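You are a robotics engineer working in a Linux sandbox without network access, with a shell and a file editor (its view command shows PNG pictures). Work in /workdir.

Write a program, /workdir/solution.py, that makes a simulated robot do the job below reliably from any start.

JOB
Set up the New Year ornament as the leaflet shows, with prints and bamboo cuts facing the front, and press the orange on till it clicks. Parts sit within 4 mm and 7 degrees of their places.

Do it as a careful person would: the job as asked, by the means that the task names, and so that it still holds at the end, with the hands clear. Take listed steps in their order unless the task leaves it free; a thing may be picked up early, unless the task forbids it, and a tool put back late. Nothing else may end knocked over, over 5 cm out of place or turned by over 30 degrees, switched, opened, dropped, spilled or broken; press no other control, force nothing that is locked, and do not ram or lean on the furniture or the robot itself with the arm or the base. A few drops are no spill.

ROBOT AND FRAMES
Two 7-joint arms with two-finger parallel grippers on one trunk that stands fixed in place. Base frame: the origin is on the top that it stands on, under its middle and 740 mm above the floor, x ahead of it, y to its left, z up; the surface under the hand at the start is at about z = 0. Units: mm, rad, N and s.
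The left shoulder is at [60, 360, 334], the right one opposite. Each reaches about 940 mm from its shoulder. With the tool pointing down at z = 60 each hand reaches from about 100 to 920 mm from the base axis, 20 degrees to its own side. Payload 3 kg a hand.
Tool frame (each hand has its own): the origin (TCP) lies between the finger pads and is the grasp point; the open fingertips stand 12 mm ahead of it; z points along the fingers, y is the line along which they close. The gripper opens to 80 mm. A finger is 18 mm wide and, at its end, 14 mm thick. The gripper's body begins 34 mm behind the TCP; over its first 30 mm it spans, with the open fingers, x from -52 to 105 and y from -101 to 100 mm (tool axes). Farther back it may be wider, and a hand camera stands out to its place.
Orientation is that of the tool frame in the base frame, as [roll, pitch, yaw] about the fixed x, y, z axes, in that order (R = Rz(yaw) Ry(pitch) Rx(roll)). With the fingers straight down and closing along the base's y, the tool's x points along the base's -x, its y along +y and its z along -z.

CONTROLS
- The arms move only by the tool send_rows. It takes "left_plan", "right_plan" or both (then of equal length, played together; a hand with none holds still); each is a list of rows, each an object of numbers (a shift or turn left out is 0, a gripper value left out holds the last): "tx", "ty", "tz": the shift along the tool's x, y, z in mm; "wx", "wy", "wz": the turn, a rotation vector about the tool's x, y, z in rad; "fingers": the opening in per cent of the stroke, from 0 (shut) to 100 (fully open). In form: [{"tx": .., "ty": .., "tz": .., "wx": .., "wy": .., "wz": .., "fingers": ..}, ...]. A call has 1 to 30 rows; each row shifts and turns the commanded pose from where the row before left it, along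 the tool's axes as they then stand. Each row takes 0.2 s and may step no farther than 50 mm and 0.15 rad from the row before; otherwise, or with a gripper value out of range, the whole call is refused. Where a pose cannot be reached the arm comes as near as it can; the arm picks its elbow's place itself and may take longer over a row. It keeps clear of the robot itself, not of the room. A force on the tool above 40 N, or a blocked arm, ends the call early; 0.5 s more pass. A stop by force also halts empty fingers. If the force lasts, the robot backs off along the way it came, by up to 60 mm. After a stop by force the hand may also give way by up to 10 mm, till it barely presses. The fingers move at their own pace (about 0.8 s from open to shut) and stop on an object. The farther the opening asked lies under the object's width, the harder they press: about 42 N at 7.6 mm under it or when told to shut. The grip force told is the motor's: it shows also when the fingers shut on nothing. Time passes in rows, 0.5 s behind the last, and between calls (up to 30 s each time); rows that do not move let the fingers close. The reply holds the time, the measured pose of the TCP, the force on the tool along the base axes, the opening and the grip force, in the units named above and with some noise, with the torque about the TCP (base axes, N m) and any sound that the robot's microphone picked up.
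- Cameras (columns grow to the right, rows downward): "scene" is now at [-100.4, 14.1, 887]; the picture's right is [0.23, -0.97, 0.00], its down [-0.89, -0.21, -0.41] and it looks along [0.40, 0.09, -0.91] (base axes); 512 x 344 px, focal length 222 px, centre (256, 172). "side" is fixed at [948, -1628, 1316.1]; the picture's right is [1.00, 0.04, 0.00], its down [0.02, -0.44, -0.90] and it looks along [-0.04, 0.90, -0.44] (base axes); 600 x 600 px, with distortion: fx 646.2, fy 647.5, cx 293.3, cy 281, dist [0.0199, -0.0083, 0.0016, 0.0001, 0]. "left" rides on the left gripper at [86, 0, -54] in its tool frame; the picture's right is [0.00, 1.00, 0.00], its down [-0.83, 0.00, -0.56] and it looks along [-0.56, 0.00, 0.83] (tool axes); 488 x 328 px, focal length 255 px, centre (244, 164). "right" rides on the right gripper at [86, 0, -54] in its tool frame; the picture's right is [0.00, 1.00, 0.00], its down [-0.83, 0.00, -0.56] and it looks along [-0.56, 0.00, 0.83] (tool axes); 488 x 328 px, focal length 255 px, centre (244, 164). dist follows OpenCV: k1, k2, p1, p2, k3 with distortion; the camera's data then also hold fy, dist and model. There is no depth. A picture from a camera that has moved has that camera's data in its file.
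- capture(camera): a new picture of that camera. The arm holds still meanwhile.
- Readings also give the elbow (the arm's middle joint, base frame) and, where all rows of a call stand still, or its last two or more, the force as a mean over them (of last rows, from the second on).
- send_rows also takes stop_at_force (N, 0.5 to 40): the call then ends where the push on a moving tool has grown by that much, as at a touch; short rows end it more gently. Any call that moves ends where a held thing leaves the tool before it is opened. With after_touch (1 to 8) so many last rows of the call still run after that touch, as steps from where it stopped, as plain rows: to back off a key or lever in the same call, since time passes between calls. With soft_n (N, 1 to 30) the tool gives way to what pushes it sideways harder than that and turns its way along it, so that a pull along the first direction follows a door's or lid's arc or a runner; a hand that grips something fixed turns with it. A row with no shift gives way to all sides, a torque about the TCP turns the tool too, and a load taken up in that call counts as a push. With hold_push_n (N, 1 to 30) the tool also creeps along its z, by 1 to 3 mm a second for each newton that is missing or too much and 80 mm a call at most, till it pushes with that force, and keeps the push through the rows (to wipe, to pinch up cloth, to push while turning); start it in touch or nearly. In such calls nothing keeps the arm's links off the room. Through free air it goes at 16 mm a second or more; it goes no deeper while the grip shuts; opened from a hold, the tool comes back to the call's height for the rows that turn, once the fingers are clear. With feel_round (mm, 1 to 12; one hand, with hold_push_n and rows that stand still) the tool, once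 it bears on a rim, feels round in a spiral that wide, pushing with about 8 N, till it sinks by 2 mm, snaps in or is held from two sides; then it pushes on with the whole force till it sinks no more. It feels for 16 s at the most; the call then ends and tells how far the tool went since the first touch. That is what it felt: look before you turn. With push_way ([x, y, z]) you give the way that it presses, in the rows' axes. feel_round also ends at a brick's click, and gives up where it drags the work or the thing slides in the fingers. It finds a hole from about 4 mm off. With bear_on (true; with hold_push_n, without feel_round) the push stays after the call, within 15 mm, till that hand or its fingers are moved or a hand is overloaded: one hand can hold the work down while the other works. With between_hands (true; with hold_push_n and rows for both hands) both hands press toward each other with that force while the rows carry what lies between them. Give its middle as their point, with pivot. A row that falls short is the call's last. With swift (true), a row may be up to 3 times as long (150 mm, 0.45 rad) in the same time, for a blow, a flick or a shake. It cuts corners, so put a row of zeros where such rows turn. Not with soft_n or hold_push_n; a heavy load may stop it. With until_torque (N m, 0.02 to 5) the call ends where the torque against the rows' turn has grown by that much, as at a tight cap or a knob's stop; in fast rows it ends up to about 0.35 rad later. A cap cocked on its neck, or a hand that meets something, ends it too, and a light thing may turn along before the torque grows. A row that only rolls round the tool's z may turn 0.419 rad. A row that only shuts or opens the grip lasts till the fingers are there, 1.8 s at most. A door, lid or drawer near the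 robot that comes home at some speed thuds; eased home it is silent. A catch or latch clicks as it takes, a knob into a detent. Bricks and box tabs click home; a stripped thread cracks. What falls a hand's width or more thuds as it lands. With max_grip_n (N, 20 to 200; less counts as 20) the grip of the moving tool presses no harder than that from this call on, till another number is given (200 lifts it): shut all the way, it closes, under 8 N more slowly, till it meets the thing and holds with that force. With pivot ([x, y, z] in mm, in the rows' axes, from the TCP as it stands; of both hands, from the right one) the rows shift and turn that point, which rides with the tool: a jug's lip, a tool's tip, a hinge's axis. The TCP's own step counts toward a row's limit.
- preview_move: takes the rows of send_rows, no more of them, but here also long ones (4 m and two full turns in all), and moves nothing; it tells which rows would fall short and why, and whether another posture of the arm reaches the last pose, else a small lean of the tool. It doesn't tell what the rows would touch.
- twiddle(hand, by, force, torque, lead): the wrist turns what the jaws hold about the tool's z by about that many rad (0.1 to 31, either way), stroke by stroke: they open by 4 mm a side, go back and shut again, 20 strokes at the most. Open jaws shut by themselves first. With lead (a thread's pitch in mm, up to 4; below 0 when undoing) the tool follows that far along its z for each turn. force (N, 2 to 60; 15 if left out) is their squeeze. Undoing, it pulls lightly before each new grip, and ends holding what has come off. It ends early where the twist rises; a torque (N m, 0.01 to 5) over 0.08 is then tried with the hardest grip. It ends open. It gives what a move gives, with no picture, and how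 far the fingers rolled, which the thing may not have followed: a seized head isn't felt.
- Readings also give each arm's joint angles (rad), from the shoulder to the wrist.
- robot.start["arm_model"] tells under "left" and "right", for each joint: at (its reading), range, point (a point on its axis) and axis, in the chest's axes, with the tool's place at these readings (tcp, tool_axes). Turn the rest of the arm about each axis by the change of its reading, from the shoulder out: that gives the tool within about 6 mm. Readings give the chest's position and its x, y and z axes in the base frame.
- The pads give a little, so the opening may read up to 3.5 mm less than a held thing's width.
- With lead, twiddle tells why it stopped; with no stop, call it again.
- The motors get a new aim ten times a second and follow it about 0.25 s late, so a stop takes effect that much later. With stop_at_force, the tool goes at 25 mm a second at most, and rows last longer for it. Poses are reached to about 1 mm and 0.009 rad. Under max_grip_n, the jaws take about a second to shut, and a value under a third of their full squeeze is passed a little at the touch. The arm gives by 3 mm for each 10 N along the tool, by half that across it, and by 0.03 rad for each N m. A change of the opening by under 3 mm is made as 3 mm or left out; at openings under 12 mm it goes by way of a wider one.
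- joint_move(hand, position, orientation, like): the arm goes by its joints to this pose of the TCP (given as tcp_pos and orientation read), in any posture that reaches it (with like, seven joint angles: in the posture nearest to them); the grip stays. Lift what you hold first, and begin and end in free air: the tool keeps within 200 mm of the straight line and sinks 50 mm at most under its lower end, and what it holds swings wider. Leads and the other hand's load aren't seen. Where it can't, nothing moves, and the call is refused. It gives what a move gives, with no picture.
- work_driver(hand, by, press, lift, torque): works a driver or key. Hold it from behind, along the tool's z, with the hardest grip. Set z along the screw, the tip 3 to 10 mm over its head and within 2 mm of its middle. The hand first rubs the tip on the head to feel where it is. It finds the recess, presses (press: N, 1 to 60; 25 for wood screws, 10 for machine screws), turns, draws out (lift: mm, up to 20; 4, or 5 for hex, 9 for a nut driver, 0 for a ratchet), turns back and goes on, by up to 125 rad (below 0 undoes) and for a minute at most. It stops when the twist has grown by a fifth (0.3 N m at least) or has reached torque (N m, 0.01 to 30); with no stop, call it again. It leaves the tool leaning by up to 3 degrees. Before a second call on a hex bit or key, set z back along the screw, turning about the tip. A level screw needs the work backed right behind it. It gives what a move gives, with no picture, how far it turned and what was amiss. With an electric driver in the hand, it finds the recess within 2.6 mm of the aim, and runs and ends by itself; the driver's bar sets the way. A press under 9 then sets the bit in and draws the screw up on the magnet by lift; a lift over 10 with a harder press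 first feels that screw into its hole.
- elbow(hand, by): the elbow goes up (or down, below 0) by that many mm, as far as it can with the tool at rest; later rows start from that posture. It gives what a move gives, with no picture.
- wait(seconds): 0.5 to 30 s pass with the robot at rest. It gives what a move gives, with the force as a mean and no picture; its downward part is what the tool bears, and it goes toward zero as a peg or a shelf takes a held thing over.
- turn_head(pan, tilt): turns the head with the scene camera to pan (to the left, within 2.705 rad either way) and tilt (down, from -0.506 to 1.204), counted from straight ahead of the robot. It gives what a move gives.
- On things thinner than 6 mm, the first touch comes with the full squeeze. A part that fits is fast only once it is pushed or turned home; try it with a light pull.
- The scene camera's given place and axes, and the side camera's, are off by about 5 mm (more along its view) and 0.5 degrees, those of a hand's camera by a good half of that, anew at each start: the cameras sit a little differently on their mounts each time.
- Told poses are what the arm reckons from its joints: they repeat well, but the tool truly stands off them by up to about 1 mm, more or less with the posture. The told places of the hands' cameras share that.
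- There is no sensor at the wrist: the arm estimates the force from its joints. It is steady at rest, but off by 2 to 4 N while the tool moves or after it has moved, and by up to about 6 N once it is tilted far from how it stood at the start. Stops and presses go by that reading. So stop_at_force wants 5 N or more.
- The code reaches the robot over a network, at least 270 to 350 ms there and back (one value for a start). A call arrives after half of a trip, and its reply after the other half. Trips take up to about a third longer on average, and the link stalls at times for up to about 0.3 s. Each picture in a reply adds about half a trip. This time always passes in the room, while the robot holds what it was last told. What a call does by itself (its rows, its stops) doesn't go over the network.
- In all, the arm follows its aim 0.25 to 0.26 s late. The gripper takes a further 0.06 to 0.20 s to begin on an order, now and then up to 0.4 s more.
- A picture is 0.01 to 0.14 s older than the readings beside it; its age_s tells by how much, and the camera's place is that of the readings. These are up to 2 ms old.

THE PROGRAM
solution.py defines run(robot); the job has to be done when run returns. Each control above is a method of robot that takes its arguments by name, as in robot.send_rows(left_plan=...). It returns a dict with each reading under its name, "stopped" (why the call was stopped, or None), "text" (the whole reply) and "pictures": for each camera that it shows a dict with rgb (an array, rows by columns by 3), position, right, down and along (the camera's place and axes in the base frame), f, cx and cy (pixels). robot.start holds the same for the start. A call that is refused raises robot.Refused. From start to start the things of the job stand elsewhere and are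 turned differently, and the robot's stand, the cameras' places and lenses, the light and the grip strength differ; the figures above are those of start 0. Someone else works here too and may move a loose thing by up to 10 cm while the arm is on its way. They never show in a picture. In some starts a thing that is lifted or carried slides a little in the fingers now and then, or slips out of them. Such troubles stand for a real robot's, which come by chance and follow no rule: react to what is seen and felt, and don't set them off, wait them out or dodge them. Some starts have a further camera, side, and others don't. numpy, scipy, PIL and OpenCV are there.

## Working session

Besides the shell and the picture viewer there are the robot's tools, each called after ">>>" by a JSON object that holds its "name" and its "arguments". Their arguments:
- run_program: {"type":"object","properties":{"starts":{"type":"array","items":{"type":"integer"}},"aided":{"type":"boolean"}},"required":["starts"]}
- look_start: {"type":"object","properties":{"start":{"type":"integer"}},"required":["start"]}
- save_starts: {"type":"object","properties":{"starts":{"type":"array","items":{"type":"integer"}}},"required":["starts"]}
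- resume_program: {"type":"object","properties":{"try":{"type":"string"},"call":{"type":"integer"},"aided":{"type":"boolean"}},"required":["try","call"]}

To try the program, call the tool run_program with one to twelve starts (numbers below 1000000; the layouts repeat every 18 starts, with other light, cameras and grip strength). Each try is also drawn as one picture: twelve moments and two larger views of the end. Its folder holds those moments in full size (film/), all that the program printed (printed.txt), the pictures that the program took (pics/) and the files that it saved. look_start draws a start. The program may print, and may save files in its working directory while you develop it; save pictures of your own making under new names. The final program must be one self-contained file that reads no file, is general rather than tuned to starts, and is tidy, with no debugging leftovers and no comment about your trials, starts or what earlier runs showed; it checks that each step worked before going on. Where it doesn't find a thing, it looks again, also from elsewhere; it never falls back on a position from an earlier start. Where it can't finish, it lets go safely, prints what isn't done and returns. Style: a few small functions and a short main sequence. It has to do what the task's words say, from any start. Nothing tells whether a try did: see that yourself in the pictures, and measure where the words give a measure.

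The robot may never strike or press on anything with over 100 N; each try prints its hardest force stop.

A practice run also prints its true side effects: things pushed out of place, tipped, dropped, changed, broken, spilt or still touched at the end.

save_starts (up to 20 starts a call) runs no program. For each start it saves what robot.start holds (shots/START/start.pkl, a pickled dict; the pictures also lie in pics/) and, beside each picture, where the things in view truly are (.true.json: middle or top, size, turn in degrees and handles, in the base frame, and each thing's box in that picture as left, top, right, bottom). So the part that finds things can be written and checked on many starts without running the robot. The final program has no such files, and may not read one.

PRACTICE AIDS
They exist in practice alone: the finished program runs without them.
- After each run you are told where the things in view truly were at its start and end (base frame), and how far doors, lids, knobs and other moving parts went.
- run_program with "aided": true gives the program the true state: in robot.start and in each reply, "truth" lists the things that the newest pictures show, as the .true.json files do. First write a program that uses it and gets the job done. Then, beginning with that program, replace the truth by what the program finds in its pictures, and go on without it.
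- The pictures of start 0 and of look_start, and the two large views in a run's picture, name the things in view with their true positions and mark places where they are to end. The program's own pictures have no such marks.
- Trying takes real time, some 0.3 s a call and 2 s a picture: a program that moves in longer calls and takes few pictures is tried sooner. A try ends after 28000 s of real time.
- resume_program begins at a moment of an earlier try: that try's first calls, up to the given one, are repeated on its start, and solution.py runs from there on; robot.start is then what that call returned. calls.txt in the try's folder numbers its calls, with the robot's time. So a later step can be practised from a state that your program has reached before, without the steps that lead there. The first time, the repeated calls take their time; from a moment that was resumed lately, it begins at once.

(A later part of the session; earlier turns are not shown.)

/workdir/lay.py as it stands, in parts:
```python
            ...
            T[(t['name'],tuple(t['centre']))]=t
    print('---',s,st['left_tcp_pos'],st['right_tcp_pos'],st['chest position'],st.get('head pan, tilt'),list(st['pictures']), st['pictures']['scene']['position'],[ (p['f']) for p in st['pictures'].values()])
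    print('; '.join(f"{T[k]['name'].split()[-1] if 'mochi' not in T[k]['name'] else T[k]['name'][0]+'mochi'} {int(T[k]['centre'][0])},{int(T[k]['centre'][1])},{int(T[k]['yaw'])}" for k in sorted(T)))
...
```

View /workdir/pics/a.png

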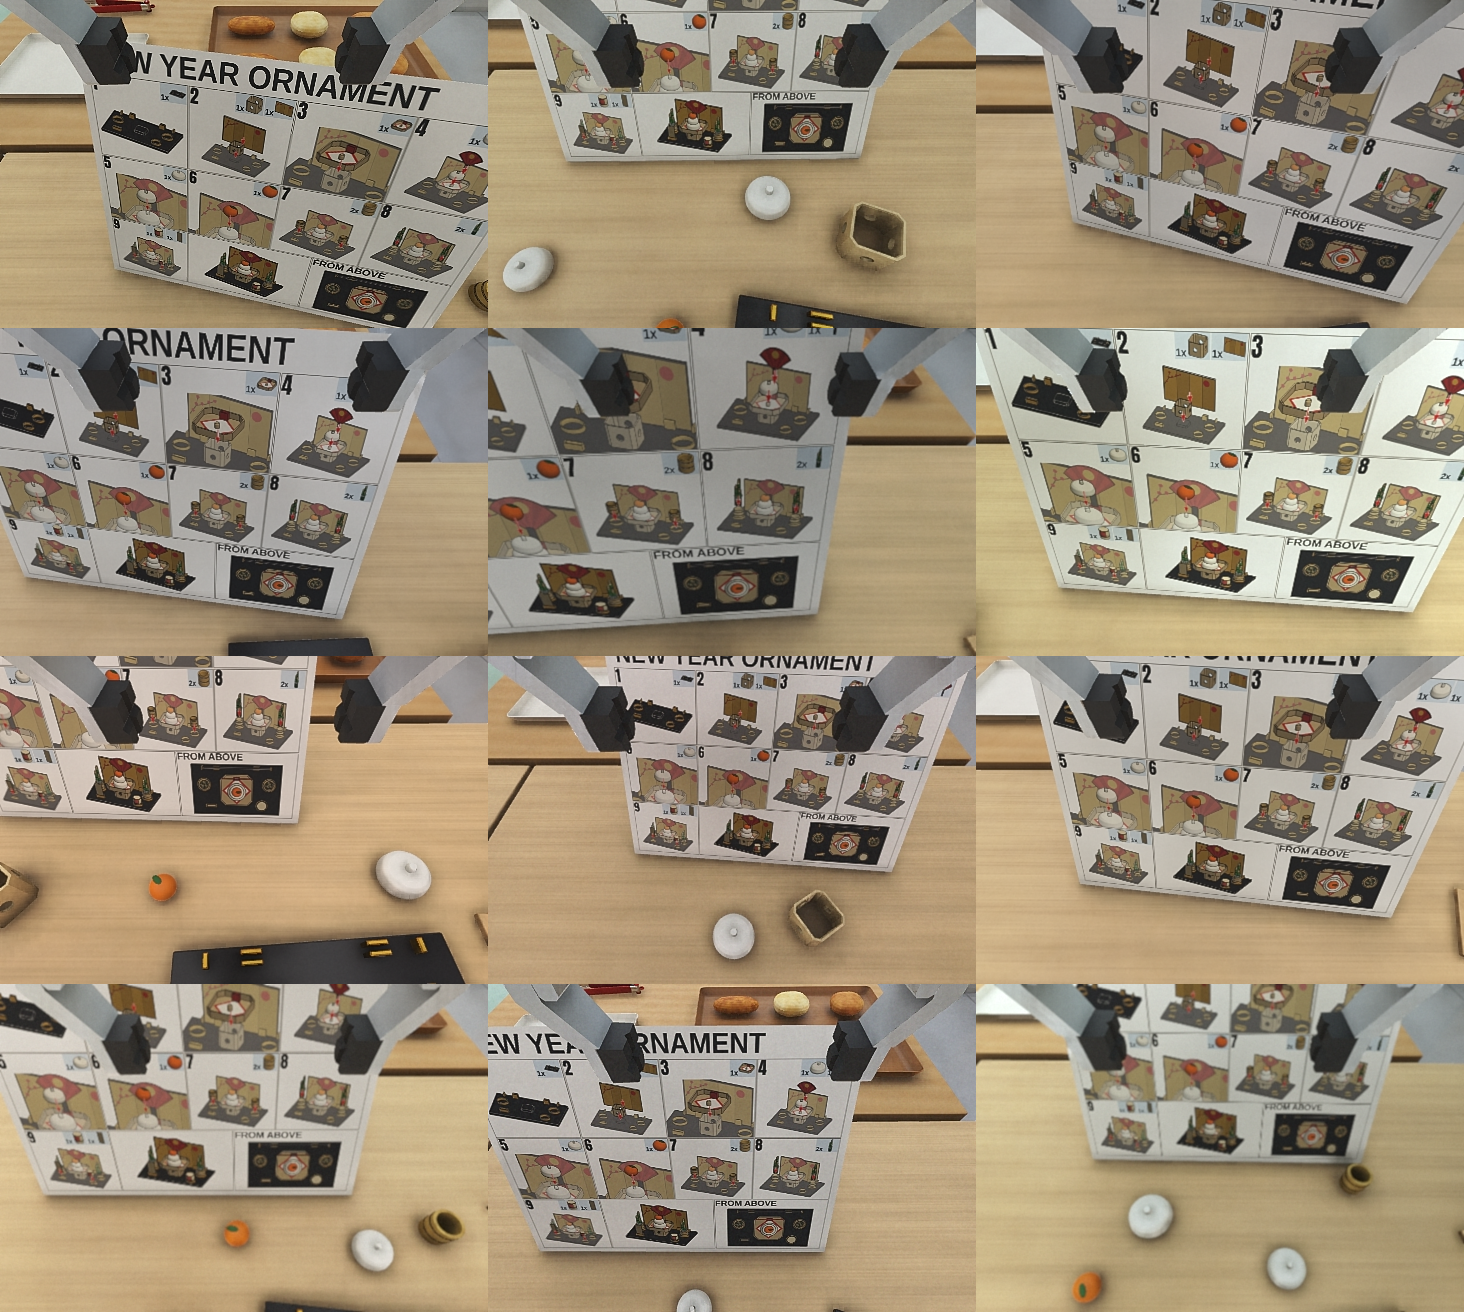

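View /workdir/runs/002_start5/pics/000_scene.png

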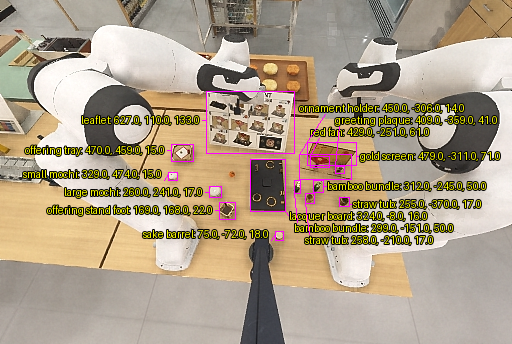

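```bash
cd /workdir; python -c "
from PIL import Image
W=Image.new('RGB',(488*3,328*4))
for i in range(12): W.paste(Image.open(f'shots/{i}/pics/000_right.png').rotate(180),(488*(i%3),328*(i//3)))
W.save('pics/a.png')
"
```

```text
(no output)
```

View /workdir/pics/a.png

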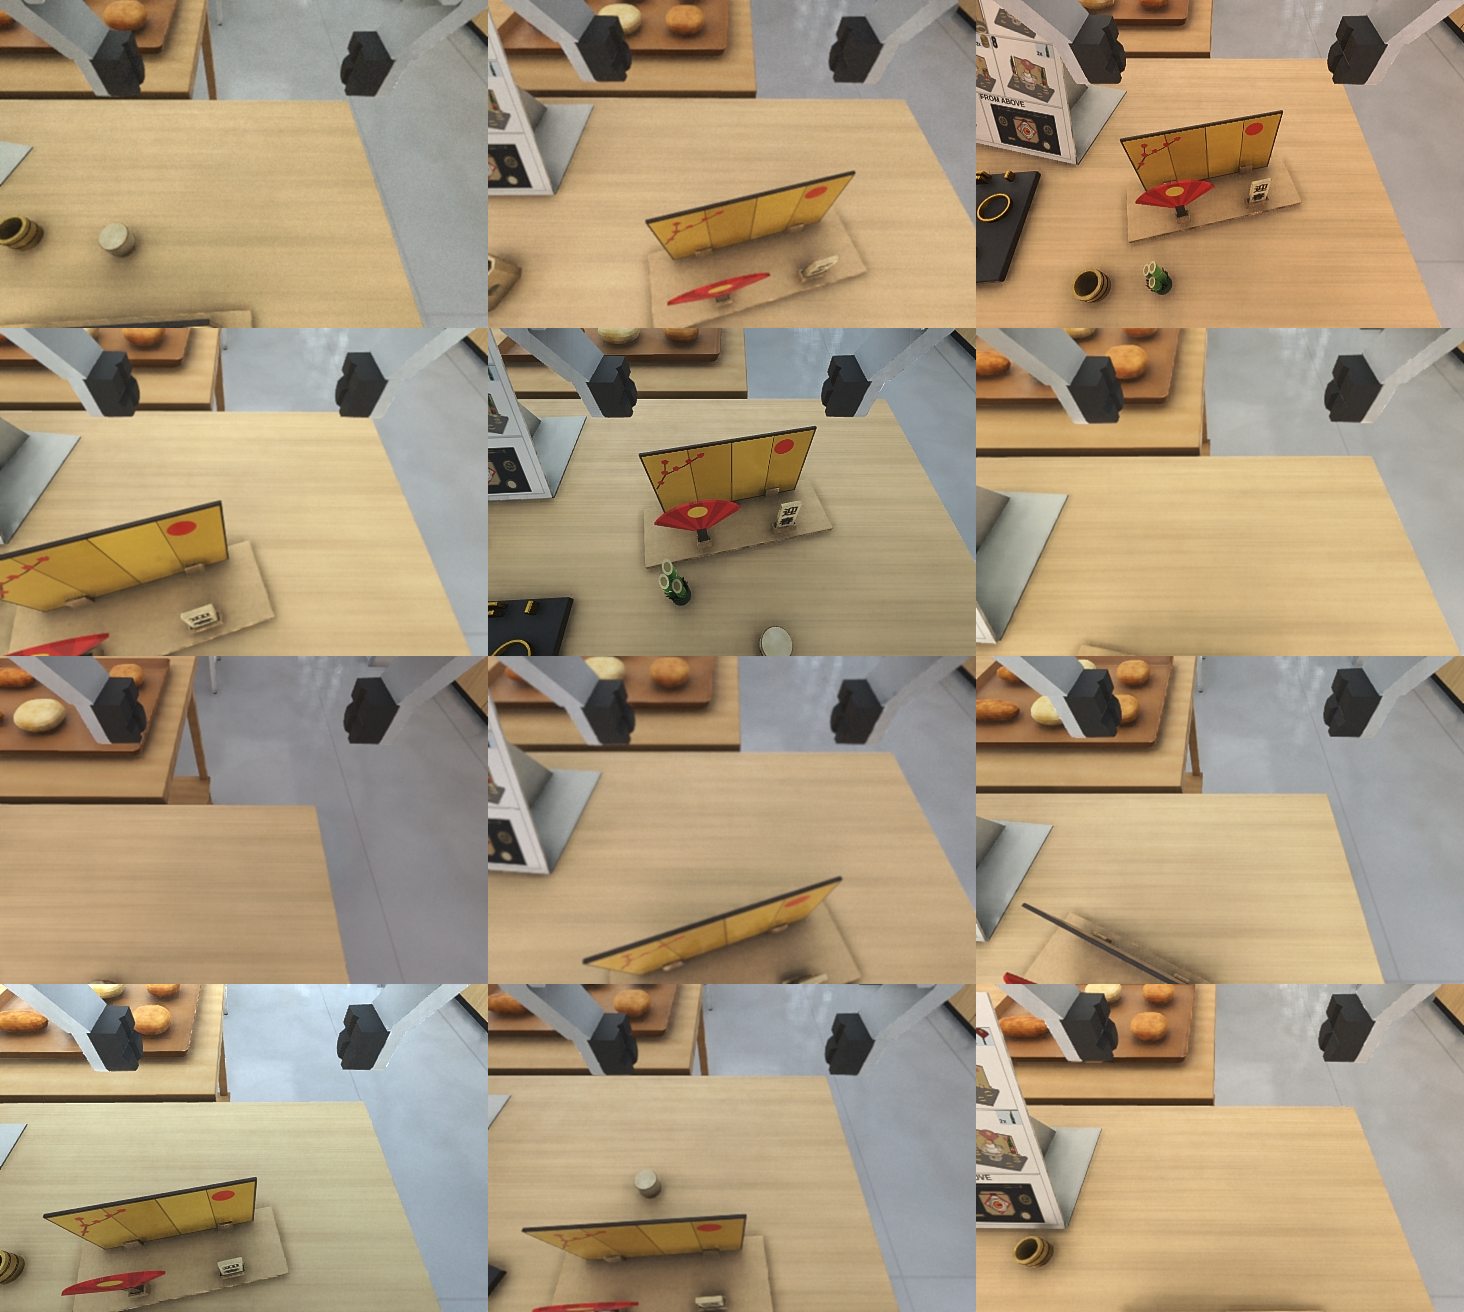

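```bash
cd /workdir; cat > devlib.py <<'E'
import numpy as np, pickle, time
from scipy.spatial.transform import Rotation as Rot
def unit(v): v=np.asarray(v,float); return v/np.linalg.norm(v)
def Rz(a): return Rot.from_euler('z',a).as_matrix()
CAM_P=np.array([86.,0,-54]); CAM_R=np.array([[0,1,0],[-.8265,0,-.563],[-.563,0,.8265]]).T
DOWN=np.diag([-1.,1,-1])
class Dev:
    def __init__(s,robot):
        s.r=robot; s.last=robot.start; s.shots=[]; s.truth={}
        s.note(robot.start)
    def note(s,rep):
        s.last=rep
        tr=rep.get('truth')
        if tr:
            if isinstance(tr,dict): tr=tr.get('things',tr)
            for t in tr:
                k=t['name']
                if k in('straw tub','bamboo bundle'):
                    for i in (0,1):
                        kk=f'{k}{i}'
                        if kk not in s.truth or np.linalg.norm(np.subtract(s.truth[kk]['centre'],t['centre']))<20: k=kk;break
                s.truth[k]=t
        return rep
    def pose(s,h):
        return np.array(s.last[h+'_tcp_pos'],float),Rot.from_euler('xyz',s.last[h+'_orientation']).as_matrix()
    def rows(s,h,p,R,step=45,rs=.14,fingers=None):
        p0,R0=s.pose(h); w=Rot.from_matrix(R0.T@R).as_rotvec()
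        n=max(1,int(np.ceil(max(np.linalg.norm(p-p0)/step,np.linalg.norm(w)/rs))))
        rows=[]
        for i in range(n):
            Ri=R0@Rot.from_rotvec(w*i/n).as_matrix(); t=Ri.T@(p-p0)/n
            rows.append(dict(zip(('tx','ty','tz','wx','wy','wz'),map(float,[*t,*(w/n)]))))
        if fingers is not None: rows[0]['fingers']=fingers
        return rows
    def go(s,h,p,R=None,step=45,fingers=None,**kw):
        p=np.asarray(p,float)
        if R is None: R=s.pose(h)[1]
        rows=s.rows(h,p,R,step,fingers=fingers)
        for i in range(0,len(rows),30):
            rep=s.note(s.r.send_rows(**{h+'_plan':rows[i:i+30]},**kw))
            if rep['stopped']: print('STOP',rep['stopped']);break
        q,Q=s.pose(h)
        e=np.linalg.norm(q-p);a=np.linalg.norm(Rot.from_matrix(Q.T@R).as_rotvec())
        if e>2 or a>.02: print('short',h,p.round(),round(e,1),round(a,3))
        return rep
    def jm(s,h,p,R,**kw):
        try: return s.note(s.r.joint_move(hand=h,position=[float(x) for x in p],orientation=[float(x) for x in Rot.from_matrix(R).as_euler('xyz')],**kw))
        except s.r.Refused as e: print('refused',e)
    def snap(s,cam,tag=''):
        rep=s.note(s.r.capture(camera=cam))
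        d=dict(rep['pictures'][cam]); d['tag']=tag; d['cam']=cam; d['read']={k:v for k,v in rep.items() if k not in('pictures','text')}
        s.shots.append(d); return d
    def save(s,name):
        pickle.dump(dict(shots=s.shots,truth=s.truth),open(name,'wb'))
def view(target,dist,az,tilt,roll=0):
    """tool pose whose camera looks at target; az: horizontal look direction; tilt: from straight down"""
    al=np.array([np.cos(az)*np.sin(tilt),np.sin(az)*np.sin(tilt),-np.cos(tilt)])
    ri=np.array([-np.sin(az),np.cos(az),0]); dn=np.cross(al,ri)
    Rc=np.array([ri,dn,al]).T@Rz(roll)
    R=Rc@CAM_R.T
    return np.asarray(target,float)-al*dist-R@CAM_P,R
E
cat > solution.py <<'E'
import sys,os
sys.path.insert(0,'/workdir')
from devlib import *
def run(robot):
    print(os.getcwd(), os.listdir('.'))
    d=Dev(robot)
    print(str(robot.start.get('truth'))[:600])
    print([x for x in dir(robot) if not x.startswith('__')])
    t=time.time()
    L=d.truth['leaflet']; yaw=np.radians(L['yaw']); c=np.array(L['centre'])
    ex=np.array([np.cos(yaw),np.sin(yaw),0]); ey=np.array([-np.sin(yaw),np.cos(yaw),0])
    az=yaw+np.pi/2
    rep=d.go('left',[450,330,330]); print(rep['text'],list(rep['pictures']),time.time()-t)
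    for u,z in [(-130,200),(0,200),(130,200),(130,125),(0,125),(-130,125),(-130,50),(0,50),(130,50)]:
        tgt=np.array([c[0],c[1],z])+ex*u+ey*(-96+z*96/265)
        p,R=view(tgt,170,az,np.radians(55))
        d.go('left',p,R); d.snap('left','leaflet')
    print(d.last['text'],time.time()-t)
    d.save('ex1.pkl')
E
```

```text
(no output)
```

>>> {"name": "run_program", "arguments": {"starts": [6], "aided": true}}

```text
start 6: the program crashed; ended at 4 s after 3 calls; force stops 0; side effects: none; picture: runs/003_start6/film.png
truly, at the start (base frame, mm): lacquer board middle [377.0, 174.0, 16.0], turned -86.0 degrees; offering stand foot middle [506.0, 522.0, 22.0], turned -122.0 degrees; offering tray middle [331.0, 576.0, 15.0], turned 15.0 degrees; large mochi middle [532.0, 59.0, 17.0], turned -12.0 degrees; small mochi middle [441.0, 656.0, 15.0], turned -106.0 degrees; straw tub middle [150.0, 169.0, 17.0], turned 74.0 degrees; bamboo bundle middle [279.0, -7.0, 50.0], turned -77.0 degrees; straw tub middle [214.0, 248.0, 17.0], turned 172.0 degrees; bamboo bundle middle [274.0, -56.0, 50.0], turned -151.0 degrees; sake barrel middle [540.0, -135.0, 18.0], turned 100.0 degrees; gold screen middle [469.0, -139.0, 71.0], turned -92.0 degrees; red fan middle [411.0, -86.0, 61.0], turned -92.0 degrees; greeting plaque middle [406.0, -196.0, 41.0], turned -92.0 degrees; toy orange middle [516.0, 340.0, 12.0], turned 47.0 degrees; leaflet middle [711.0, 379.0, 133.0], turned -92.0 degrees; ornament holder middle [439.0, -137.0, 14.0], turned -92.0 degrees
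truly, at the end (base frame, mm): lacquer board middle [377.0, 174.0, 16.0], turned -86.0 degrees; offering stand foot middle [506.0, 522.0, 22.0], turned -122.0 degrees; offering tray middle [331.0, 576.0, 15.0], turned 15.0 degrees; large mochi middle [532.0, 59.0, 17.0], turned -12.0 degrees; small mochi middle [441.0, 656.0, 15.0], turned -106.0 degrees; straw tub middle [150.0, 169.0, 17.0], turned 74.0 degrees; bamboo bundle middle [279.0, -7.0, 50.0], turned -77.0 degrees; straw tub middle [214.0, 248.0, 17.0], turned 172.0 degrees; bamboo bundle middle [274.0, -56.0, 50.0], turned -151.0 degrees; sake barrel middle [540.0, -135.0, 18.0], turned 100.0 degrees; gold screen middle [469.0, -139.0, 71.0], turned -92.0 degrees; red fan middle [411.0, -86.0, 61.0], turned -92.0 degrees; greeting plaque middle [406.0, -196.0, 41.0], turned -92.0 degrees; toy orange middle [516.0, 340.0, 12.0], turned 47.0 degrees; leaflet middle [711.0, 379.0, 133.0], turned -92.0 degrees; ornament holder middle [439.0, -137.0, 14.0], turned -92.0 degrees
/workdir/runs/003_start6 ['.link', 'solution.py', 'printed.txt', 'pics']
[{'name': 'lacquer board', 'centre': [377.0, 174.0, 16.0], 'size': [276.0, 164.0, 32.0], 'yaw': -86.0, 'tilt': 0, 'foot_top_z': [0.0, 32.0]}, {'name': 'offering stand foot', 'centre': [506.0, 522.0, 22.0], 'size': [54.0, 54.0, 44.0], 'yaw': -122.0, 'tilt': 0, 'foot_top_z': [0.0, 44.0]}, {'name': 'offering tray', 'centre': [331.0, 576.0, 15.0], 'size': [100.0, 100.0, 29.0], 'yaw': 15.0, 'tilt': 0, 'foot_top_z': [0.0, 29.0]}, {'name': 'large mochi', 'centre': [532.0, 59.0, 17.0], 'size': [58.0, 58.0, 34.0], 'yaw': -12.0, 'tilt': 0, 'foot_top_z': [0.0, 34.0]}, {'name': 'small mochi', 'centre': [4
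['Refused', '_answer', '_n', 'start']
clock: 1.4
left_tcp_pos: [449.4, 329.4, 330.3]
left_orientation: [-3.14, 0.002, 3.142]
left_wrist_force: [2.1, -0.5, 0.7]
left_torque: [0.07, 0.09, 0.03]
left_gripper_width: 80.0
left_finger_force: 0.0
left_joint angles: [-0.187, -0.496, 0.246, 2.559, 0.134, 1.066, -0.033]
left_elbow: [-14.9, 325.1, 650.1]
right_tcp_pos: [627.1, -304.8, 331.8]
right_orientation: [3.141, 0.0, 3.14]
right_wrist_force: [-1.0, 0.5, 0.0]
right_torque: [0.06, -0.11, 0.02]
right_gripper_width: 80.0
right_finger_force: 0.1
right_joint angles: [0.077, 0.066, 0.021, 1.986, -0.002, 1.089, 0.099]
right_elbow: [163.1, -350.0, 644.0]
left joints allow a turn about the tool's z of: [4.538, -2.793]
chest position: [-0.2, -0.0, 334.0]
chest axes: [[1.0, 0.0002, 0.0], [-0.0002, 1.0, 0.0], [0.0, 0.0, 1.0]]
head pan, tilt: [0.305, 1.044] [] 0.8463189601898193
Traceback (most recent call last):
  File "solution.py", line 17, in run
    d.go('left',p,R); d.snap('left','leaflet')
    ~~~~^^^^^^^^^^^^
  File "/workdir/devlib.py", line 38, in go
    rows=s.rows(h,p,R,step,fingers=fingers)
  File "/workdir/devlib.py", line 27, in rows
    p0,R0=s.pose(h); w=Rot.from_matrix(R0.T@R).as_rotvec()
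          ~~~~~~^^^
  File "/workdir/devlib.py", line 25, in pose
    return np.array(s.last[h+'_tcp_pos'],float),Rot.from_euler('xyz',s.last[h+'_orientation']).as_matrix()
                    ~~~~~~^^^^^^^^^^^^^^
KeyError: 'left_tcp_pos'
```

```bash
cd /workdir; sed -i 's/        s.last=rep$/        s.last={**s.last,**rep}/' devlib.py; sed -i "s/d\['read'\]={k:v for k,v in rep.items()/d['read']={k:v for k,v in s.last.items()/; s/not in('pictures','text')/not in('pictures','text','arm_model')/" devlib.py
cat > solution.py <<'E'
import sys,os
sys.path.insert(0,'/workdir')
from devlib import *
def run(robot):
    d=Dev(robot)
    t=time.time()
    L=d.truth['leaflet']; yaw=np.radians(L['yaw']); c=np.array(L['centre'])
    ex=np.array([np.cos(yaw),np.sin(yaw),0]); ey=np.array([-np.sin(yaw),np.cos(yaw),0])
    az=yaw+np.pi/2
    rep=d.go('left',[450,330,330])
    for u,z in [(-130,200),(0,200),(130,200),(130,125),(0,125),(-130,125),(-130,50),(0,50),(130,50)]:
        tgt=np.array([c[0],c[1],z])+ex*u+ey*(-96+z*96/265)
        p,R=view(tgt,170,az,np.radians(55))
        d.go('left',p,R); d.snap('left','leaflet')
    print(d.last['text'],time.time()-t)
    d.save('ex1.pkl')
E
```

```text
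(no output)
```

>>> {"name": "run_program", "arguments": {"starts": [6], "aided": true}}

```text
start 6: the program ran to its end; ended at 19 s after 19 calls; force stops 0; side effects: none; picture: runs/004_start6/film.png
truly, at the start (base frame, mm): lacquer board middle [377.0, 174.0, 16.0], turned -86.0 degrees; offering stand foot middle [506.0, 522.0, 22.0], turned -122.0 degrees; offering tray middle [331.0, 576.0, 15.0], turned 15.0 degrees; large mochi middle [532.0, 59.0, 17.0], turned -12.0 degrees; small mochi middle [441.0, 656.0, 15.0], turned -106.0 degrees; straw tub middle [150.0, 169.0, 17.0], turned 74.0 degrees; bamboo bundle middle [279.0, -7.0, 50.0], turned -77.0 degrees; straw tub middle [214.0, 248.0, 17.0], turned 172.0 degrees; bamboo bundle middle [274.0, -56.0, 50.0], turned -151.0 degrees; sake barrel middle [540.0, -135.0, 18.0], turned 100.0 degrees; gold screen middle [469.0, -139.0, 71.0], turned -92.0 degrees; red fan middle [411.0, -86.0, 61.0], turned -92.0 degrees; greeting plaque middle [406.0, -196.0, 41.0], turned -92.0 degrees; toy orange middle [516.0, 340.0, 12.0], turned 47.0 degrees; leaflet middle [711.0, 379.0, 133.0], turned -92.0 degrees; ornament holder middle [439.0, -137.0, 14.0], turned -92.0 degrees
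truly, at the end (base frame, mm): lacquer board middle [377.0, 174.0, 16.0], turned -86.0 degrees; offering stand foot middle [506.0, 522.0, 22.0], turned -122.0 degrees; offering tray middle [331.0, 576.0, 15.0], turned 15.0 degrees; large mochi middle [532.0, 59.0, 17.0], turned -12.0 degrees; small mochi middle [441.0, 656.0, 15.0], turned -106.0 degrees; straw tub middle [150.0, 169.0, 17.0], turned 74.0 degrees; bamboo bundle middle [279.0, -7.0, 50.0], turned -77.0 degrees; straw tub middle [214.0, 248.0, 17.0], turned 172.0 degrees; bamboo bundle middle [274.0, -56.0, 50.0], turned -151.0 degrees; sake barrel middle [540.0, -135.0, 18.0], turned 100.0 degrees; gold screen middle [469.0, -139.0, 71.0], turned -92.0 degrees; red fan middle [411.0, -86.0, 61.0], turned -92.0 degrees; greeting plaque middle [406.0, -196.0, 41.0], turned -92.0 degrees; toy orange middle [516.0, 340.0, 12.0], turned 47.0 degrees; leaflet middle [711.0, 379.0, 133.0], turned -92.0 degrees; ornament holder middle [439.0, -137.0, 14.0], turned -92.0 degrees
taken 14.126838207244873
```

```bash
cd /workdir; ls -R runs/004_start6 | head -60; cat runs/004_start6/printed.txt runs/004_start6/calls.txt | head -40; cat > mont.py <<'E'
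import pickle,sys,numpy as np,cv2
def mont(ims,cols,out,scale=1,rot=True):
    ims=[cv2.resize(np.ascontiguousarray(i[::-1,::-1] if rot else i),None,fx=scale,fy=scale,interpolation=cv2.INTER_CUBIC) for i in ims]
    h=max(i.shape[0] for i in ims);w=max(i.shape[1] for i in ims)
    W=np.zeros((h*((len(ims)+cols-1)//cols),w*cols,3),np.uint8)
    for k,i in enumerate(ims): W[h*(k//cols):h*(k//cols)+i.shape[0],w*(k%cols):w*(k%cols)+i.shape[1]]=i
    cv2.imwrite(out,W[...,::-1])
if __name__=='__main__':
    D=pickle.load(open(sys.argv[1],'rb'))['shots']
    idx=eval(sys.argv[2]); mont([D[i]['rgb'] for i in idx],int(sys.argv[3]),'pics/a.png',float(sys.argv[4]) if len(sys.argv)>4 else 1)
E
python mont.py runs/004_start6/ex1.pkl "[0,1,2,5,4,3,6,7,8]" 3 1.2
```

```text
runs/004_start6:
calls.txt
ex1.pkl
film
film.png
pics
printed.txt
solution.py

runs/004_start6/film:
00_0s.png
01_0s.png
02_6s.png
03_6s.png
04_6s.png
05_11s.png
06_11s.png
07_17s.png
08_17s.png
09_17s.png
10_19s.png
11_19s.png

runs/004_start6/pics:
000_left.json
000_left.png
000_right.json
000_right.png
000_scene.json
000_scene.png
000_side.json
000_side.png
003_left.json
003_left.png
006_left.json
006_left.png
008_left.json
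008_left.png
010_left.json
010_left.png
013_left.json
013_left.png
015_left.json
015_left.png
017_left.json
017_left.png
020_left.json
020_left.png
022_left.json
022_left.png
taken 14.126838207244873
1 1.4 s send_rows
2 3.7 s send_rows
3 4.1 s capture
4 5.7 s send_rows
5 6.0 s capture
6 7.5 s send_rows
7 7.9 s capture
8 9.2 s send_rows
9 9.6 s capture
10 11.2 s send_rows
11 11.5 s capture
12 13.2 s send_rows
13 13.5 s capture
14 15.0 s send_rows
15 15.4 s capture
16 16.9 s send_rows
17 17.2 s capture
18 18.8 s send_rows
19 19.1 s capture
```

View /workdir/pics/a.png

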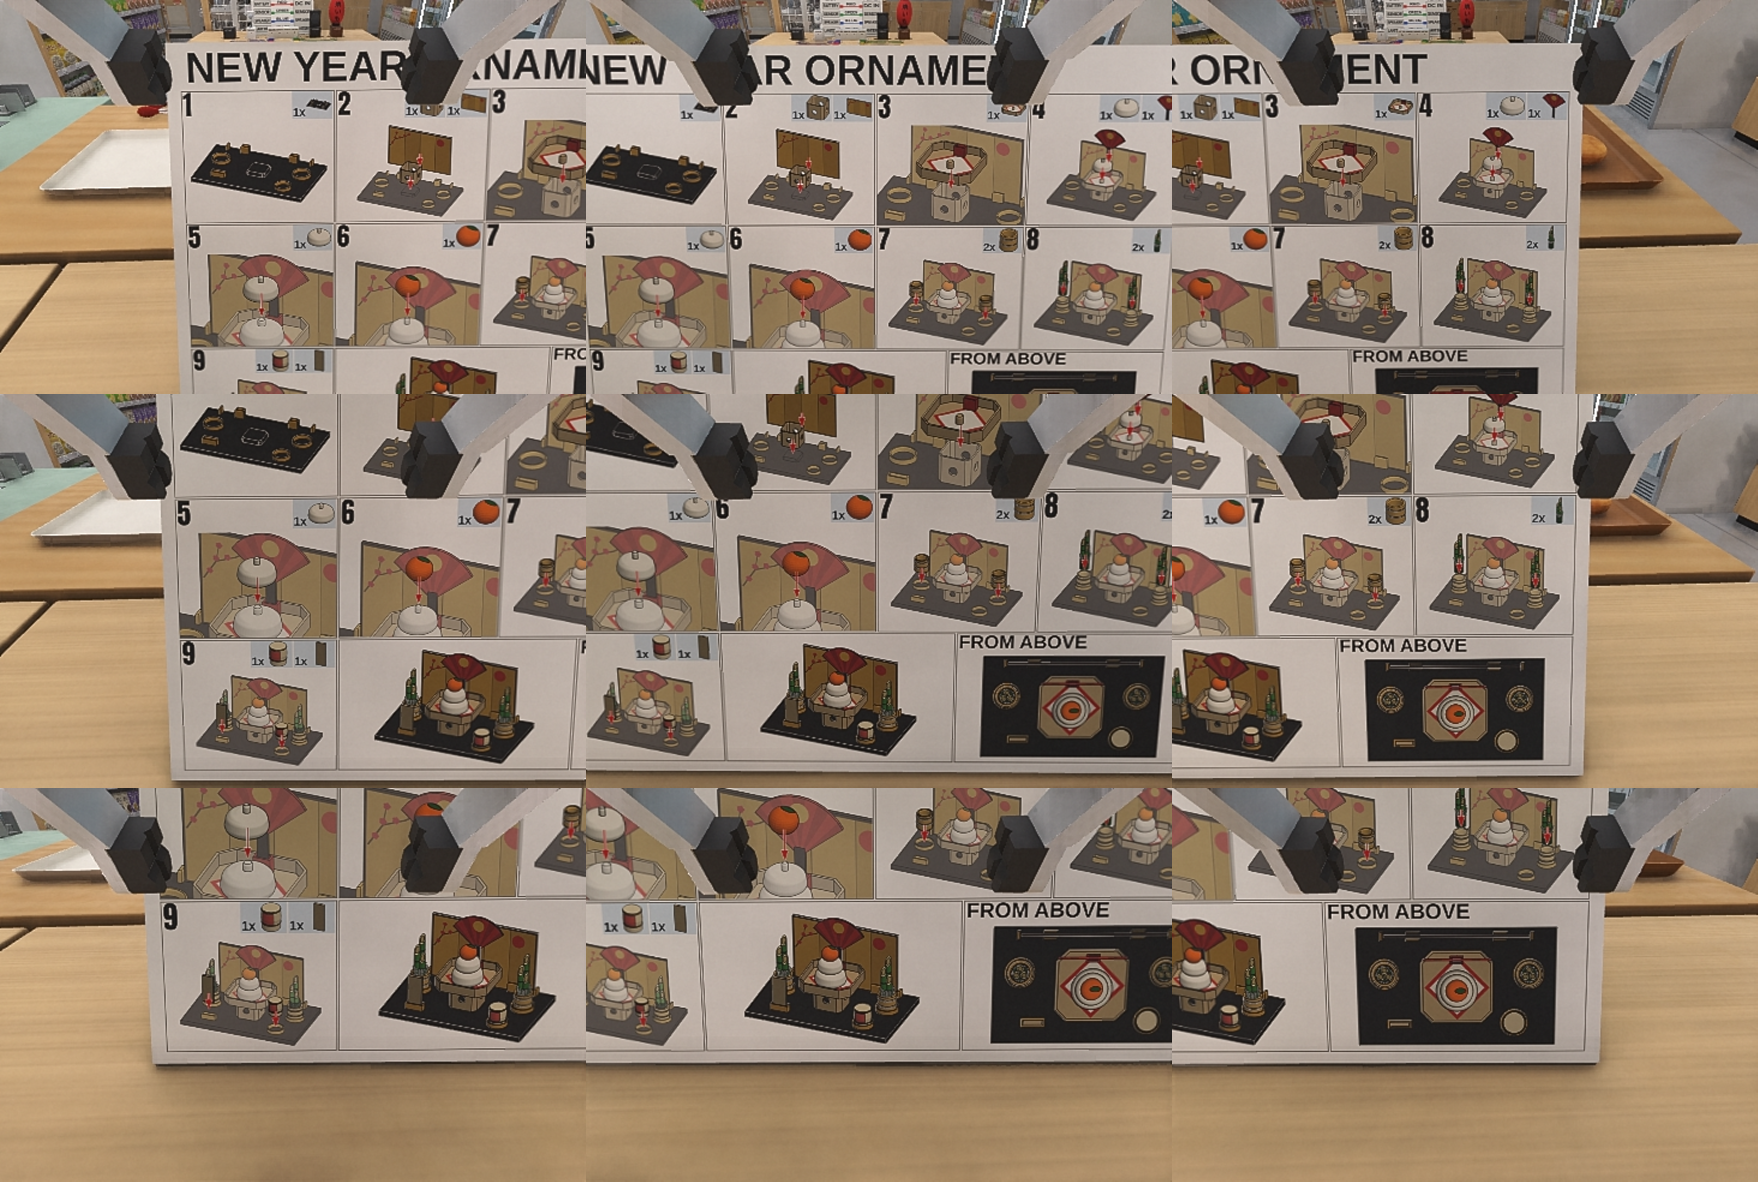

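```bash
cd /workdir; python -c "
import pickle,cv2,numpy as np
for s in range(18):
    st=pickle.load(open(f'shots/{s}/start.pkl','rb'))
    o=[]
    for c in('left','right'):
        im=st['pictures'][c]['rgb'];g=cv2.cvtColor(im,cv2.COLOR_RGB2GRAY).astype(np.float32)
        r=g[225:300,90:160]
        gx=np.hypot(cv2.Sobel(r,-1,1,0,ksize=1),cv2.Sobel(r,-1,0,1,ksize=1))
        n=np.median(abs(g-cv2.GaussianBlur(g,(0,0),1.5)))
        o.append(f'{c} sharp {np.percentile(gx,99)/(np.percentile(r,90)-np.percentile(r,10)):.2f} noise {n:.2f} med {np.median(im.reshape(-1,3),0)}')
    print(s,*o)
"
cat > solution.py <<'E'
import sys,os
sys.path.insert(0,'/workdir')
from devlib import *
def hand_pts():
    g=[]
    for x in np.linspace(-52,105,9):
        for y in np.linspace(-101,101,11):
            if x>40 and abs(y)>35: continue
            for z in (-34,-64,-100): g.append((x,y,z))
    for y in(-54,-40,40,54):
        for z in(12,-10):
            for x in(-10,10): g.append((x,y,z))
    return np.array(g,float)
HP=hand_pts()
def clear(d,p,R,m=12):
    P=HP@R.T+p
    if P[:,2].min()<m: return False
    for k,t in d.truth.items():
        q=(P-t['centre'])@Rz(np.radians(t['yaw']))
        if (np.all(abs(q)<np.array(t['size'])/2+m,1)).any(): return False
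    return True
def look(d,h,tgt,dist,az,tilt,tag):
    for dd in range(0,120,15):
        p,R=view(tgt,dist+dd,az,np.radians(tilt))
        if all(clear(d,p+[0,0,z],R) for z in (0,30,60,100,150)): break
    else: return
    q,Q=d.pose(h)
    d.go(h,[q[0],q[1],max(q[2],230)])
    hi=np.array([p[0],p[1],max(p[2],230)])
    d.go(h,hi,R); d.go(h,p,R); d.snap(h,tag)
def run(robot):
    d=Dev(robot)
    d.go('left',[400,330,330]); d.go('right',[400,-450,330])
    for k,t in list(d.truth.items()):
        if k in('leaflet','ornament holder'): continue
        c=np.array(t['centre']); h='left' if c[1]>-20 else 'right'
        dist={'lacquer board':190,'gold screen':170}.get(k,125)
        for az,tilt in[(0,0),(0,35),(-1.3,40),(1.3,40),(0.3,65)]:
            look(d,h,c,dist,az,tilt,k)
        q,Q=d.pose(h); d.go(h,[q[0],q[1],330]); d.go(h,[400,400 if h=='left' else -450,330],DOWN)
    d.save('ex1.pkl')
E
```

```text
0 left sharp 1.55 noise 2.24 med [165. 153. 122.] right sharp 0.89 noise 1.59 med [177. 164. 131.]
1 left sharp 1.11 noise 1.68 med [173. 153. 116.] right sharp 0.83 noise 1.56 med [188. 159. 129.]
2 left sharp 1.06 noise 1.43 med [167. 152. 121.] right sharp 1.23 noise 1.46 med [181. 156. 112.]
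3 left sharp 1.18 noise 1.47 med [165. 149. 124.] right sharp 0.80 noise 0.98 med [181. 176. 145.]
4 left sharp 0.90 noise 1.38 med [145. 141. 118.] right sharp 1.25 noise 1.18 med [149. 144. 113.]
5 left sharp 1.14 noise 1.83 med [197. 184. 137.] right sharp 0.98 noise 0.92 med [198. 175. 136.]
6 left sharp 1.16 noise 1.40 med [192. 161. 121.] right sharp 0.95 noise 0.80 med [142. 138. 123.]
7 left sharp 1.15 noise 1.98 med [178. 153. 119.] right sharp 0.64 noise 1.07 med [179. 156. 128.]
8 left sharp 1.04 noise 1.52 med [191. 169. 131.] right sharp 1.00 noise 1.06 med [167. 165. 144.]
9 left sharp 0.78 noise 1.55 med [193. 168. 129.] right sharp 1.27 noise 1.35 med [178. 179. 153.]
10 left sharp 1.32 noise 2.50 med [174. 157. 127.] right sharp 0.89 noise 1.08 med [160. 159. 136.]
11 left sharp 0.72 noise 1.25 med [173. 157. 120.] right sharp 1.06 noise 1.26 med [195. 174. 135.]
12 left sharp 1.38 noise 2.39 med [159. 148. 120.] right sharp 1.32 noise 1.27 med [155. 146. 114.]
13 left sharp 1.04 noise 1.65 med [163. 141. 102.] right sharp 1.46 noise 0.88 med [164. 154. 118.]
14 left sharp 0.93 noise 1.13 med [254. 254. 246.] right sharp 1.13 noise 1.06 med [169. 164. 134.]
15 left sharp 0.92 noise 1.78 med [213. 178. 134.] right sharp 1.32 noise 1.18 med [199. 179. 143.]
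16 left sharp 0.83 noise 1.36 med [191. 165. 129.] right sharp 0.98 noise 1.33 med [164. 146. 119.]
17 left sharp 1.04 noise 1.84 med [148. 144. 116.] right sharp 1.18 noise 1.84 med [172. 161. 128.]
```

>>> {"name": "run_program", "arguments": {"starts": [12], "aided": true}}

```text
start 12: the program ran to its end; ended at 420 s after 270 calls; force stops 0; side effects: none; picture: runs/005_start12/film.png
truly, at the start (base frame, mm): lacquer board middle [254.0, -71.0, 16.0], turned -6.0 degrees; offering stand foot middle [312.0, 96.0, 22.0], turned -30.0 degrees; offering tray middle [472.0, 391.0, 15.0], turned -35.0 degrees; large mochi middle [219.0, 293.0, 17.0], turned -119.0 degrees; small mochi middle [214.0, 101.0, 15.0], turned -134.0 degrees; straw tub middle [548.0, -237.0, 17.0], turned 55.0 degrees; bamboo bundle middle [379.0, -247.0, 50.0], turned -99.0 degrees; straw tub middle [159.0, -235.0, 17.0], turned -160.0 degrees; bamboo bundle middle [311.0, -265.0, 50.0], turned -137.0 degrees; sake barrel middle [561.0, -299.0, 18.0], turned -38.0 degrees; gold screen middle [490.0, -320.0, 71.0], turned -90.0 degrees; red fan middle [430.0, -270.0, 61.0], turned -90.0 degrees; greeting plaque middle [430.0, -380.0, 41.0], turned -90.0 degrees; toy orange middle [399.0, 228.0, 12.0], turned 144.0 degrees; leaflet middle [586.0, 78.0, 133.0], turned -102.0 degrees; ornament holder middle [460.0, -320.0, 14.0], turned -90.0 degrees
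truly, at the end (base frame, mm): lacquer board middle [254.0, -71.0, 16.0], turned -6.0 degrees; offering stand foot middle [312.0, 96.0, 22.0], turned -30.0 degrees; offering tray middle [472.0, 391.0, 15.0], turned -35.0 degrees; large mochi middle [219.0, 293.0, 17.0], turned -119.0 degrees; small mochi middle [214.0, 101.0, 15.0], turned -134.0 degrees; straw tub middle [548.0, -237.0, 17.0], turned 55.0 degrees; bamboo bundle middle [379.0, -247.0, 50.0], turned -99.0 degrees; straw tub middle [159.0, -235.0, 17.0], turned -160.0 degrees; bamboo bundle middle [311.0, -265.0, 50.0], turned -137.0 degrees; sake barrel middle [561.0, -299.0, 18.0], turned -38.0 degrees; gold screen middle [490.0, -320.0, 71.0], turned -90.0 degrees; red fan middle [430.0, -270.0, 61.0], turned -90.0 degrees; greeting plaque middle [430.0, -380.0, 41.0], turned -90.0 degrees; toy orange middle [399.0, 228.0, 12.0], turned 144.0 degrees; leaflet middle [585.0, 79.0, 133.0], turned -102.0 degrees; ornament holder middle [460.0, -320.0, 14.0], turned -90.0 degrees
short right [186. -92. 230.] 24.1 0.418
short right [186. -92.  94.] 135.5 0.41
short left [234. 293. 230.] 8.2 0.181
short left [234. 293.  67.] 162.0 0.182
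short left [222. 283. 230.] 22.9 1.285
short left [222. 283.  68.] 164.4 1.285
short left [222. 303. 230.] 24.7 1.292
short left [222. 303.  68.] 164.3 1.278
short left [208. 290. 230.] 37.3 0.732
short left [208. 290.  67.] 166.9 0.727
short right [ 355. -254.  230.] 10.6 0.421
short right [ 355. -254.  107.] 122.9 0.424
short right [ 200. -235.   64.] 2.1 0.01
short right [ 174. -235.  230.] 17.2 0.402
short right [ 174. -235.   67.] 161.7 0.404
short right [ 162. -245.  230.] 30.2 1.353
short right [ 162. -245.   68.] 165.3 1.354
short right [ 162. -225.  230.] 29.7 1.394
short right [ 162. -225.   68.] 165.2 1.395
short right [ 148. -238.  230.] 42.4 0.968
short right [ 148. -238.   67.] 168.2 0.97
short right [ 309. -273.  124.] 65.9 0.006
short right [ 300. -268.  230.] 9.3 0.931
short right [ 300. -268.  100.] 129.8 0.931
short right [ 531. -320.  148.] 2.4 0.003
short right [ 380. -286.  230.] 8.6 0.157
short right [ 380. -286.  130.] 95.0 0.148
short left [388. 225.  62.] 86.6 0.002
short left [387. 225. 330.] 181.0 0.0
short left [400. 400. 330.] 251.8 0.613
```

```bash
cd /workdir; python -c "
import pickle
D=pickle.load(open('runs/005_start12/ex1.pkl','rb'))['shots']
for i,d in enumerate(D): print(i,d['tag'],d['cam'],d['position'],d['read'][d['cam']+'_joint angles'])
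"; python mont.py runs/005_start12/ex1.pkl "range(0,15)" 4 1
```

```text
0 lacquer board right [255.2 -70.6 207.3] [0.188, 0.188, 0.536, 2.506, 0.368, 0.963, 0.45]
1 lacquer board right [145.2 -70.8 173.4] [0.141, -0.227, 1.031, 2.906, 0.475, 0.398, 0.716]
2 lacquer board right [220.1  46.4 162.8] [-0.375, -0.504, 1.621, 2.726, 0.792, 0.642, 1.822]
3 lacquer board right [ 220.8 -188.6  162.6] [0.67, -0.185, 0.394, 3.019, 0.463, 0.218, -0.684]
4 lacquer board right [ 131.6 -153.   248.8] [0.201, -1.717, 1.335, 3.03, 1.431, 1.388, -0.374]
5 offering stand foot left [311.1  95.8 146.6] [0.501, 0.382, 0.108, 2.375, 0.361, 0.923, 0.319]
6 offering stand foot left [239.4  96.3 124. ] [0.457, 0.145, 0.272, 2.789, -0.227, 0.208, 0.946]
7 offering stand foot left [290.  175.1 117.9] [0.791, 0.133, 0.08, 2.834, 0.323, 0.089, -0.747]
8 offering stand foot left [289.8  18.3 116.8] [-1.243, -0.22, 2.169, 2.798, 0.339, 0.298, 1.901]
9 offering stand foot left [203.4  62.5  74.3] [-0.735, -0.583, 1.953, 2.901, -0.005, 0.003, 1.592]
10 offering tray left [373.6 391.2 153.7] [0.145, 0.082, -0.211, 2.726, 0.051, 0.325, -0.113]
11 offering tray left [450.3 469.7 111. ] [0.365, 0.248, -0.339, 2.637, 0.641, 0.293, -1.876]
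12 offering tray left [449.4 313.3 110.1] [-0.117, 0.229, -0.017, 2.663, -0.401, 0.227, 1.553]
13 offering tray left [363.2 356.   67. ] [1.454, -0.997, -1.892, 2.742, -2.295, 0.878, 1.712]
14 large mochi left [218.3 292.6 142.1] [1.803, -0.695, -1.918, 2.836, -0.799, 0.963, 0.785]
15 large mochi left [167.  290.9 295.5] [1.274, -1.712, -1.086, 3.03, -0.941, 1.829, 1.213]
16 large mochi left [166.2 294.8 297.3] [1.274, -1.723, -1.075, 3.032, -0.939, 1.834, 1.173]
17 large mochi left [166.8 287.6 296.3] [1.271, -1.719, -1.072, 3.035, -0.944, 1.827, 1.251]
18 large mochi left [167.5 286.1 295.8] [1.283, -1.717, -1.072, 3.033, -0.951, 1.829, 1.26]
19 small mochi left [214.  100.  155.8] [2.395, -0.96, -1.93, 2.613, -0.744, 0.925, 1.232]
20 small mochi left [142.1 101.1 117.8] [1.278, 0.054, -0.262, 2.985, 0.061, 0.103, 0.958]
21 small mochi left [189.3 188.4 121.5] [-0.304, -0.545, 1.733, 2.909, 1.527, 0.518, -1.311]
22 small mochi left [188.9  13.4 122.6] [-0.169, -1.349, 1.742, 2.841, 1.566, 1.299, 1.466]
23 small mochi left [105.   67.7  67.2] [-0.147, -0.843, 2.046, 2.906, 1.1, 0.351, 1.101]
24 bamboo bundle0 right [ 379.8 -247.1  251.1] [-0.733, 0.23, 0.974, 2.377, -0.033, 1.22, 0.305]
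25 bamboo bundle0 right [ 307.1 -246.4  153.7] [-1.03, -0.093, 1.438, 2.868, 0.3, 0.297, 0.124]
26 bamboo bundle0 right [ 345.9 -132.5  193.1] [-0.728, -0.796, 1.426, 2.817, 1.035, 0.833, 1.056]
27 bamboo bundle0 right [ 347.  -361.9  193.1] [-0.136, -0.325, 0.496, 2.972, 0.546, 0.454, -1.449]
28 bamboo bundle0 right [ 283.9 -324.8  250.3] [-0.665, -1.473, 1.166, 3.03, 1.496, 1.361, -1.306]
29 straw tub1 right [ 160.  -233.6  158.3] [-0.855, -0.86, 1.723, 2.906, 1.218, 1.395, -0.408]
30 straw tub1 right [ 131.7 -234.2  311.3] [-0.086, -1.14, 0.717, 3.03, 0.691, 1.616, -0.01]
31 straw tub1 right [ 130.7 -233.   313.3] [-0.079, -1.157, 0.709, 3.032, 0.684, 1.623, 0.017]
32 straw tub1 right [ 130.7 -233.   313.3] [-0.079, -1.157, 0.709, 3.032, 0.684, 1.623, 0.017]
33 straw tub1 right [ 130.7 -233.   313.3] [-0.079, -1.157, 0.709, 3.032, 0.684, 1.623, 0.017]
34 bamboo bundle1 right [ 311.4 -265.4  205.7] [-0.339, 0.093, 0.576, 2.62, 0.103, 1.03, 0.168]
35 bamboo bundle1 right [ 240.  -265.   154.1] [-0.562, -0.333, 1.206, 3.021, 0.929, 0.386, -0.269]
36 bamboo bundle1 right [ 280.1 -159.7  181.6] [-0.494, -1.059, 1.415, 3.005, 1.244, 1.031, 0.997]
37 bamboo bundle1 right [ 284.4 -361.3  236.4] [-0.667, -1.499, 1.234, 3.035, 1.323, 1.56, -1.864]
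38 bamboo bundle1 right [ 269.7 -358.6  271.3] [-0.674, -1.585, 1.07, 3.032, 1.229, 1.637, -1.728]
39 sake barrel right [ 561.9 -299.2  144.3] [-2.239, -1.161, 2.103, 1.621, 0.866, 1.606, -0.422]
40 sake barrel right [ 455.4 -299.1  171.1] [-1.651, -0.852, 1.826, 2.358, 1.159, 0.922, -0.639]
41 gold screen right [ 492.  -318.9  242.1] [-2.032, -0.843, 1.963, 1.962, 0.656, 1.564, -0.436]
42 gold screen right [ 383.5 -319.7  223.7] [-1.279, -0.66, 1.47, 2.616, 0.937, 0.852, -0.562]
43 gold screen right [ 459.9 -214.5  202.5] [-1.326, -1.031, 1.578, 2.536, 1.173, 1.052, 0.679]
44 gold screen right [ 460.7 -425.3  202.5] [-1.312, -0.175, 1.398, 2.637, 0.517, 0.564, -1.655]
45 gold screen right [ 329.9 -370.   150.1] [-1.011, -0.435, 1.318, 2.859, 2.005, 0.408, -1.833]
46 red fan right [ 431.3 -270.1  247.3] [-1.841, -0.604, 1.962, 2.183, 0.562, 1.433, -0.276]
47 red fan right [ 332.8 -270.8  202.2] [-0.962, -0.496, 1.363, 2.765, 0.846, 0.667, -0.347]
48 red fan right [ 397.8 -155.1  204.4] [-0.991, -0.944, 1.496, 2.683, 1.112, 0.984, 0.888]
49 red fan right [ 397.2 -384.9  203.6] [-0.597, -0.278, 0.84, 2.822, 0.607, 0.541, -1.597]
50 red fan right [ 297.  -329.1  235. ] [-0.651, -1.201, 1.155, 3.032, 1.569, 0.995, -1.185]
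51 greeting plaque right [ 430.  -380.3  242.1] [-1.97, -0.705, 1.883, 2.213, 0.541, 1.415, -0.513]
52 greeting plaque right [ 323.7 -380.1  194.5] [-1.241, -0.581, 1.389, 2.81, 0.976, 0.7, -0.73]
53 greeting plaque right [ 395.1 -256.3  196.1] [-1.199, -1.049, 1.501, 2.752, 1.237, 1.035, 0.559]
54 greeting plaque right [ 395.1 -504.1  195.6] [-1.038, -0.274, 0.955, 2.812, 0.632, 0.564, -1.95]
55 greeting plaque right [ 308.8 -418.3  101.5] [-1.337, 0.113, 1.272, 2.733, 2.562, 0.152, -2.944]
56 toy orange left [327.4 228.  115.1] [0.047, 0.183, 0.244, 2.775, -0.29, 0.182, 0.569]
57 toy orange left [370.8 334.  142.1] [0.417, -0.007, -0.044, 2.887, 0.387, 0.218, -1.307]
58 toy orange left [373.9 140.8 119.2] [0.126, 0.112, 0.192, 2.803, -0.459, 0.258, 2.058]
59 toy orange left [290.4 195.  151.3] [-0.473, -0.311, 0.813, 2.913, -1.431, 0.098, 2.077]
```

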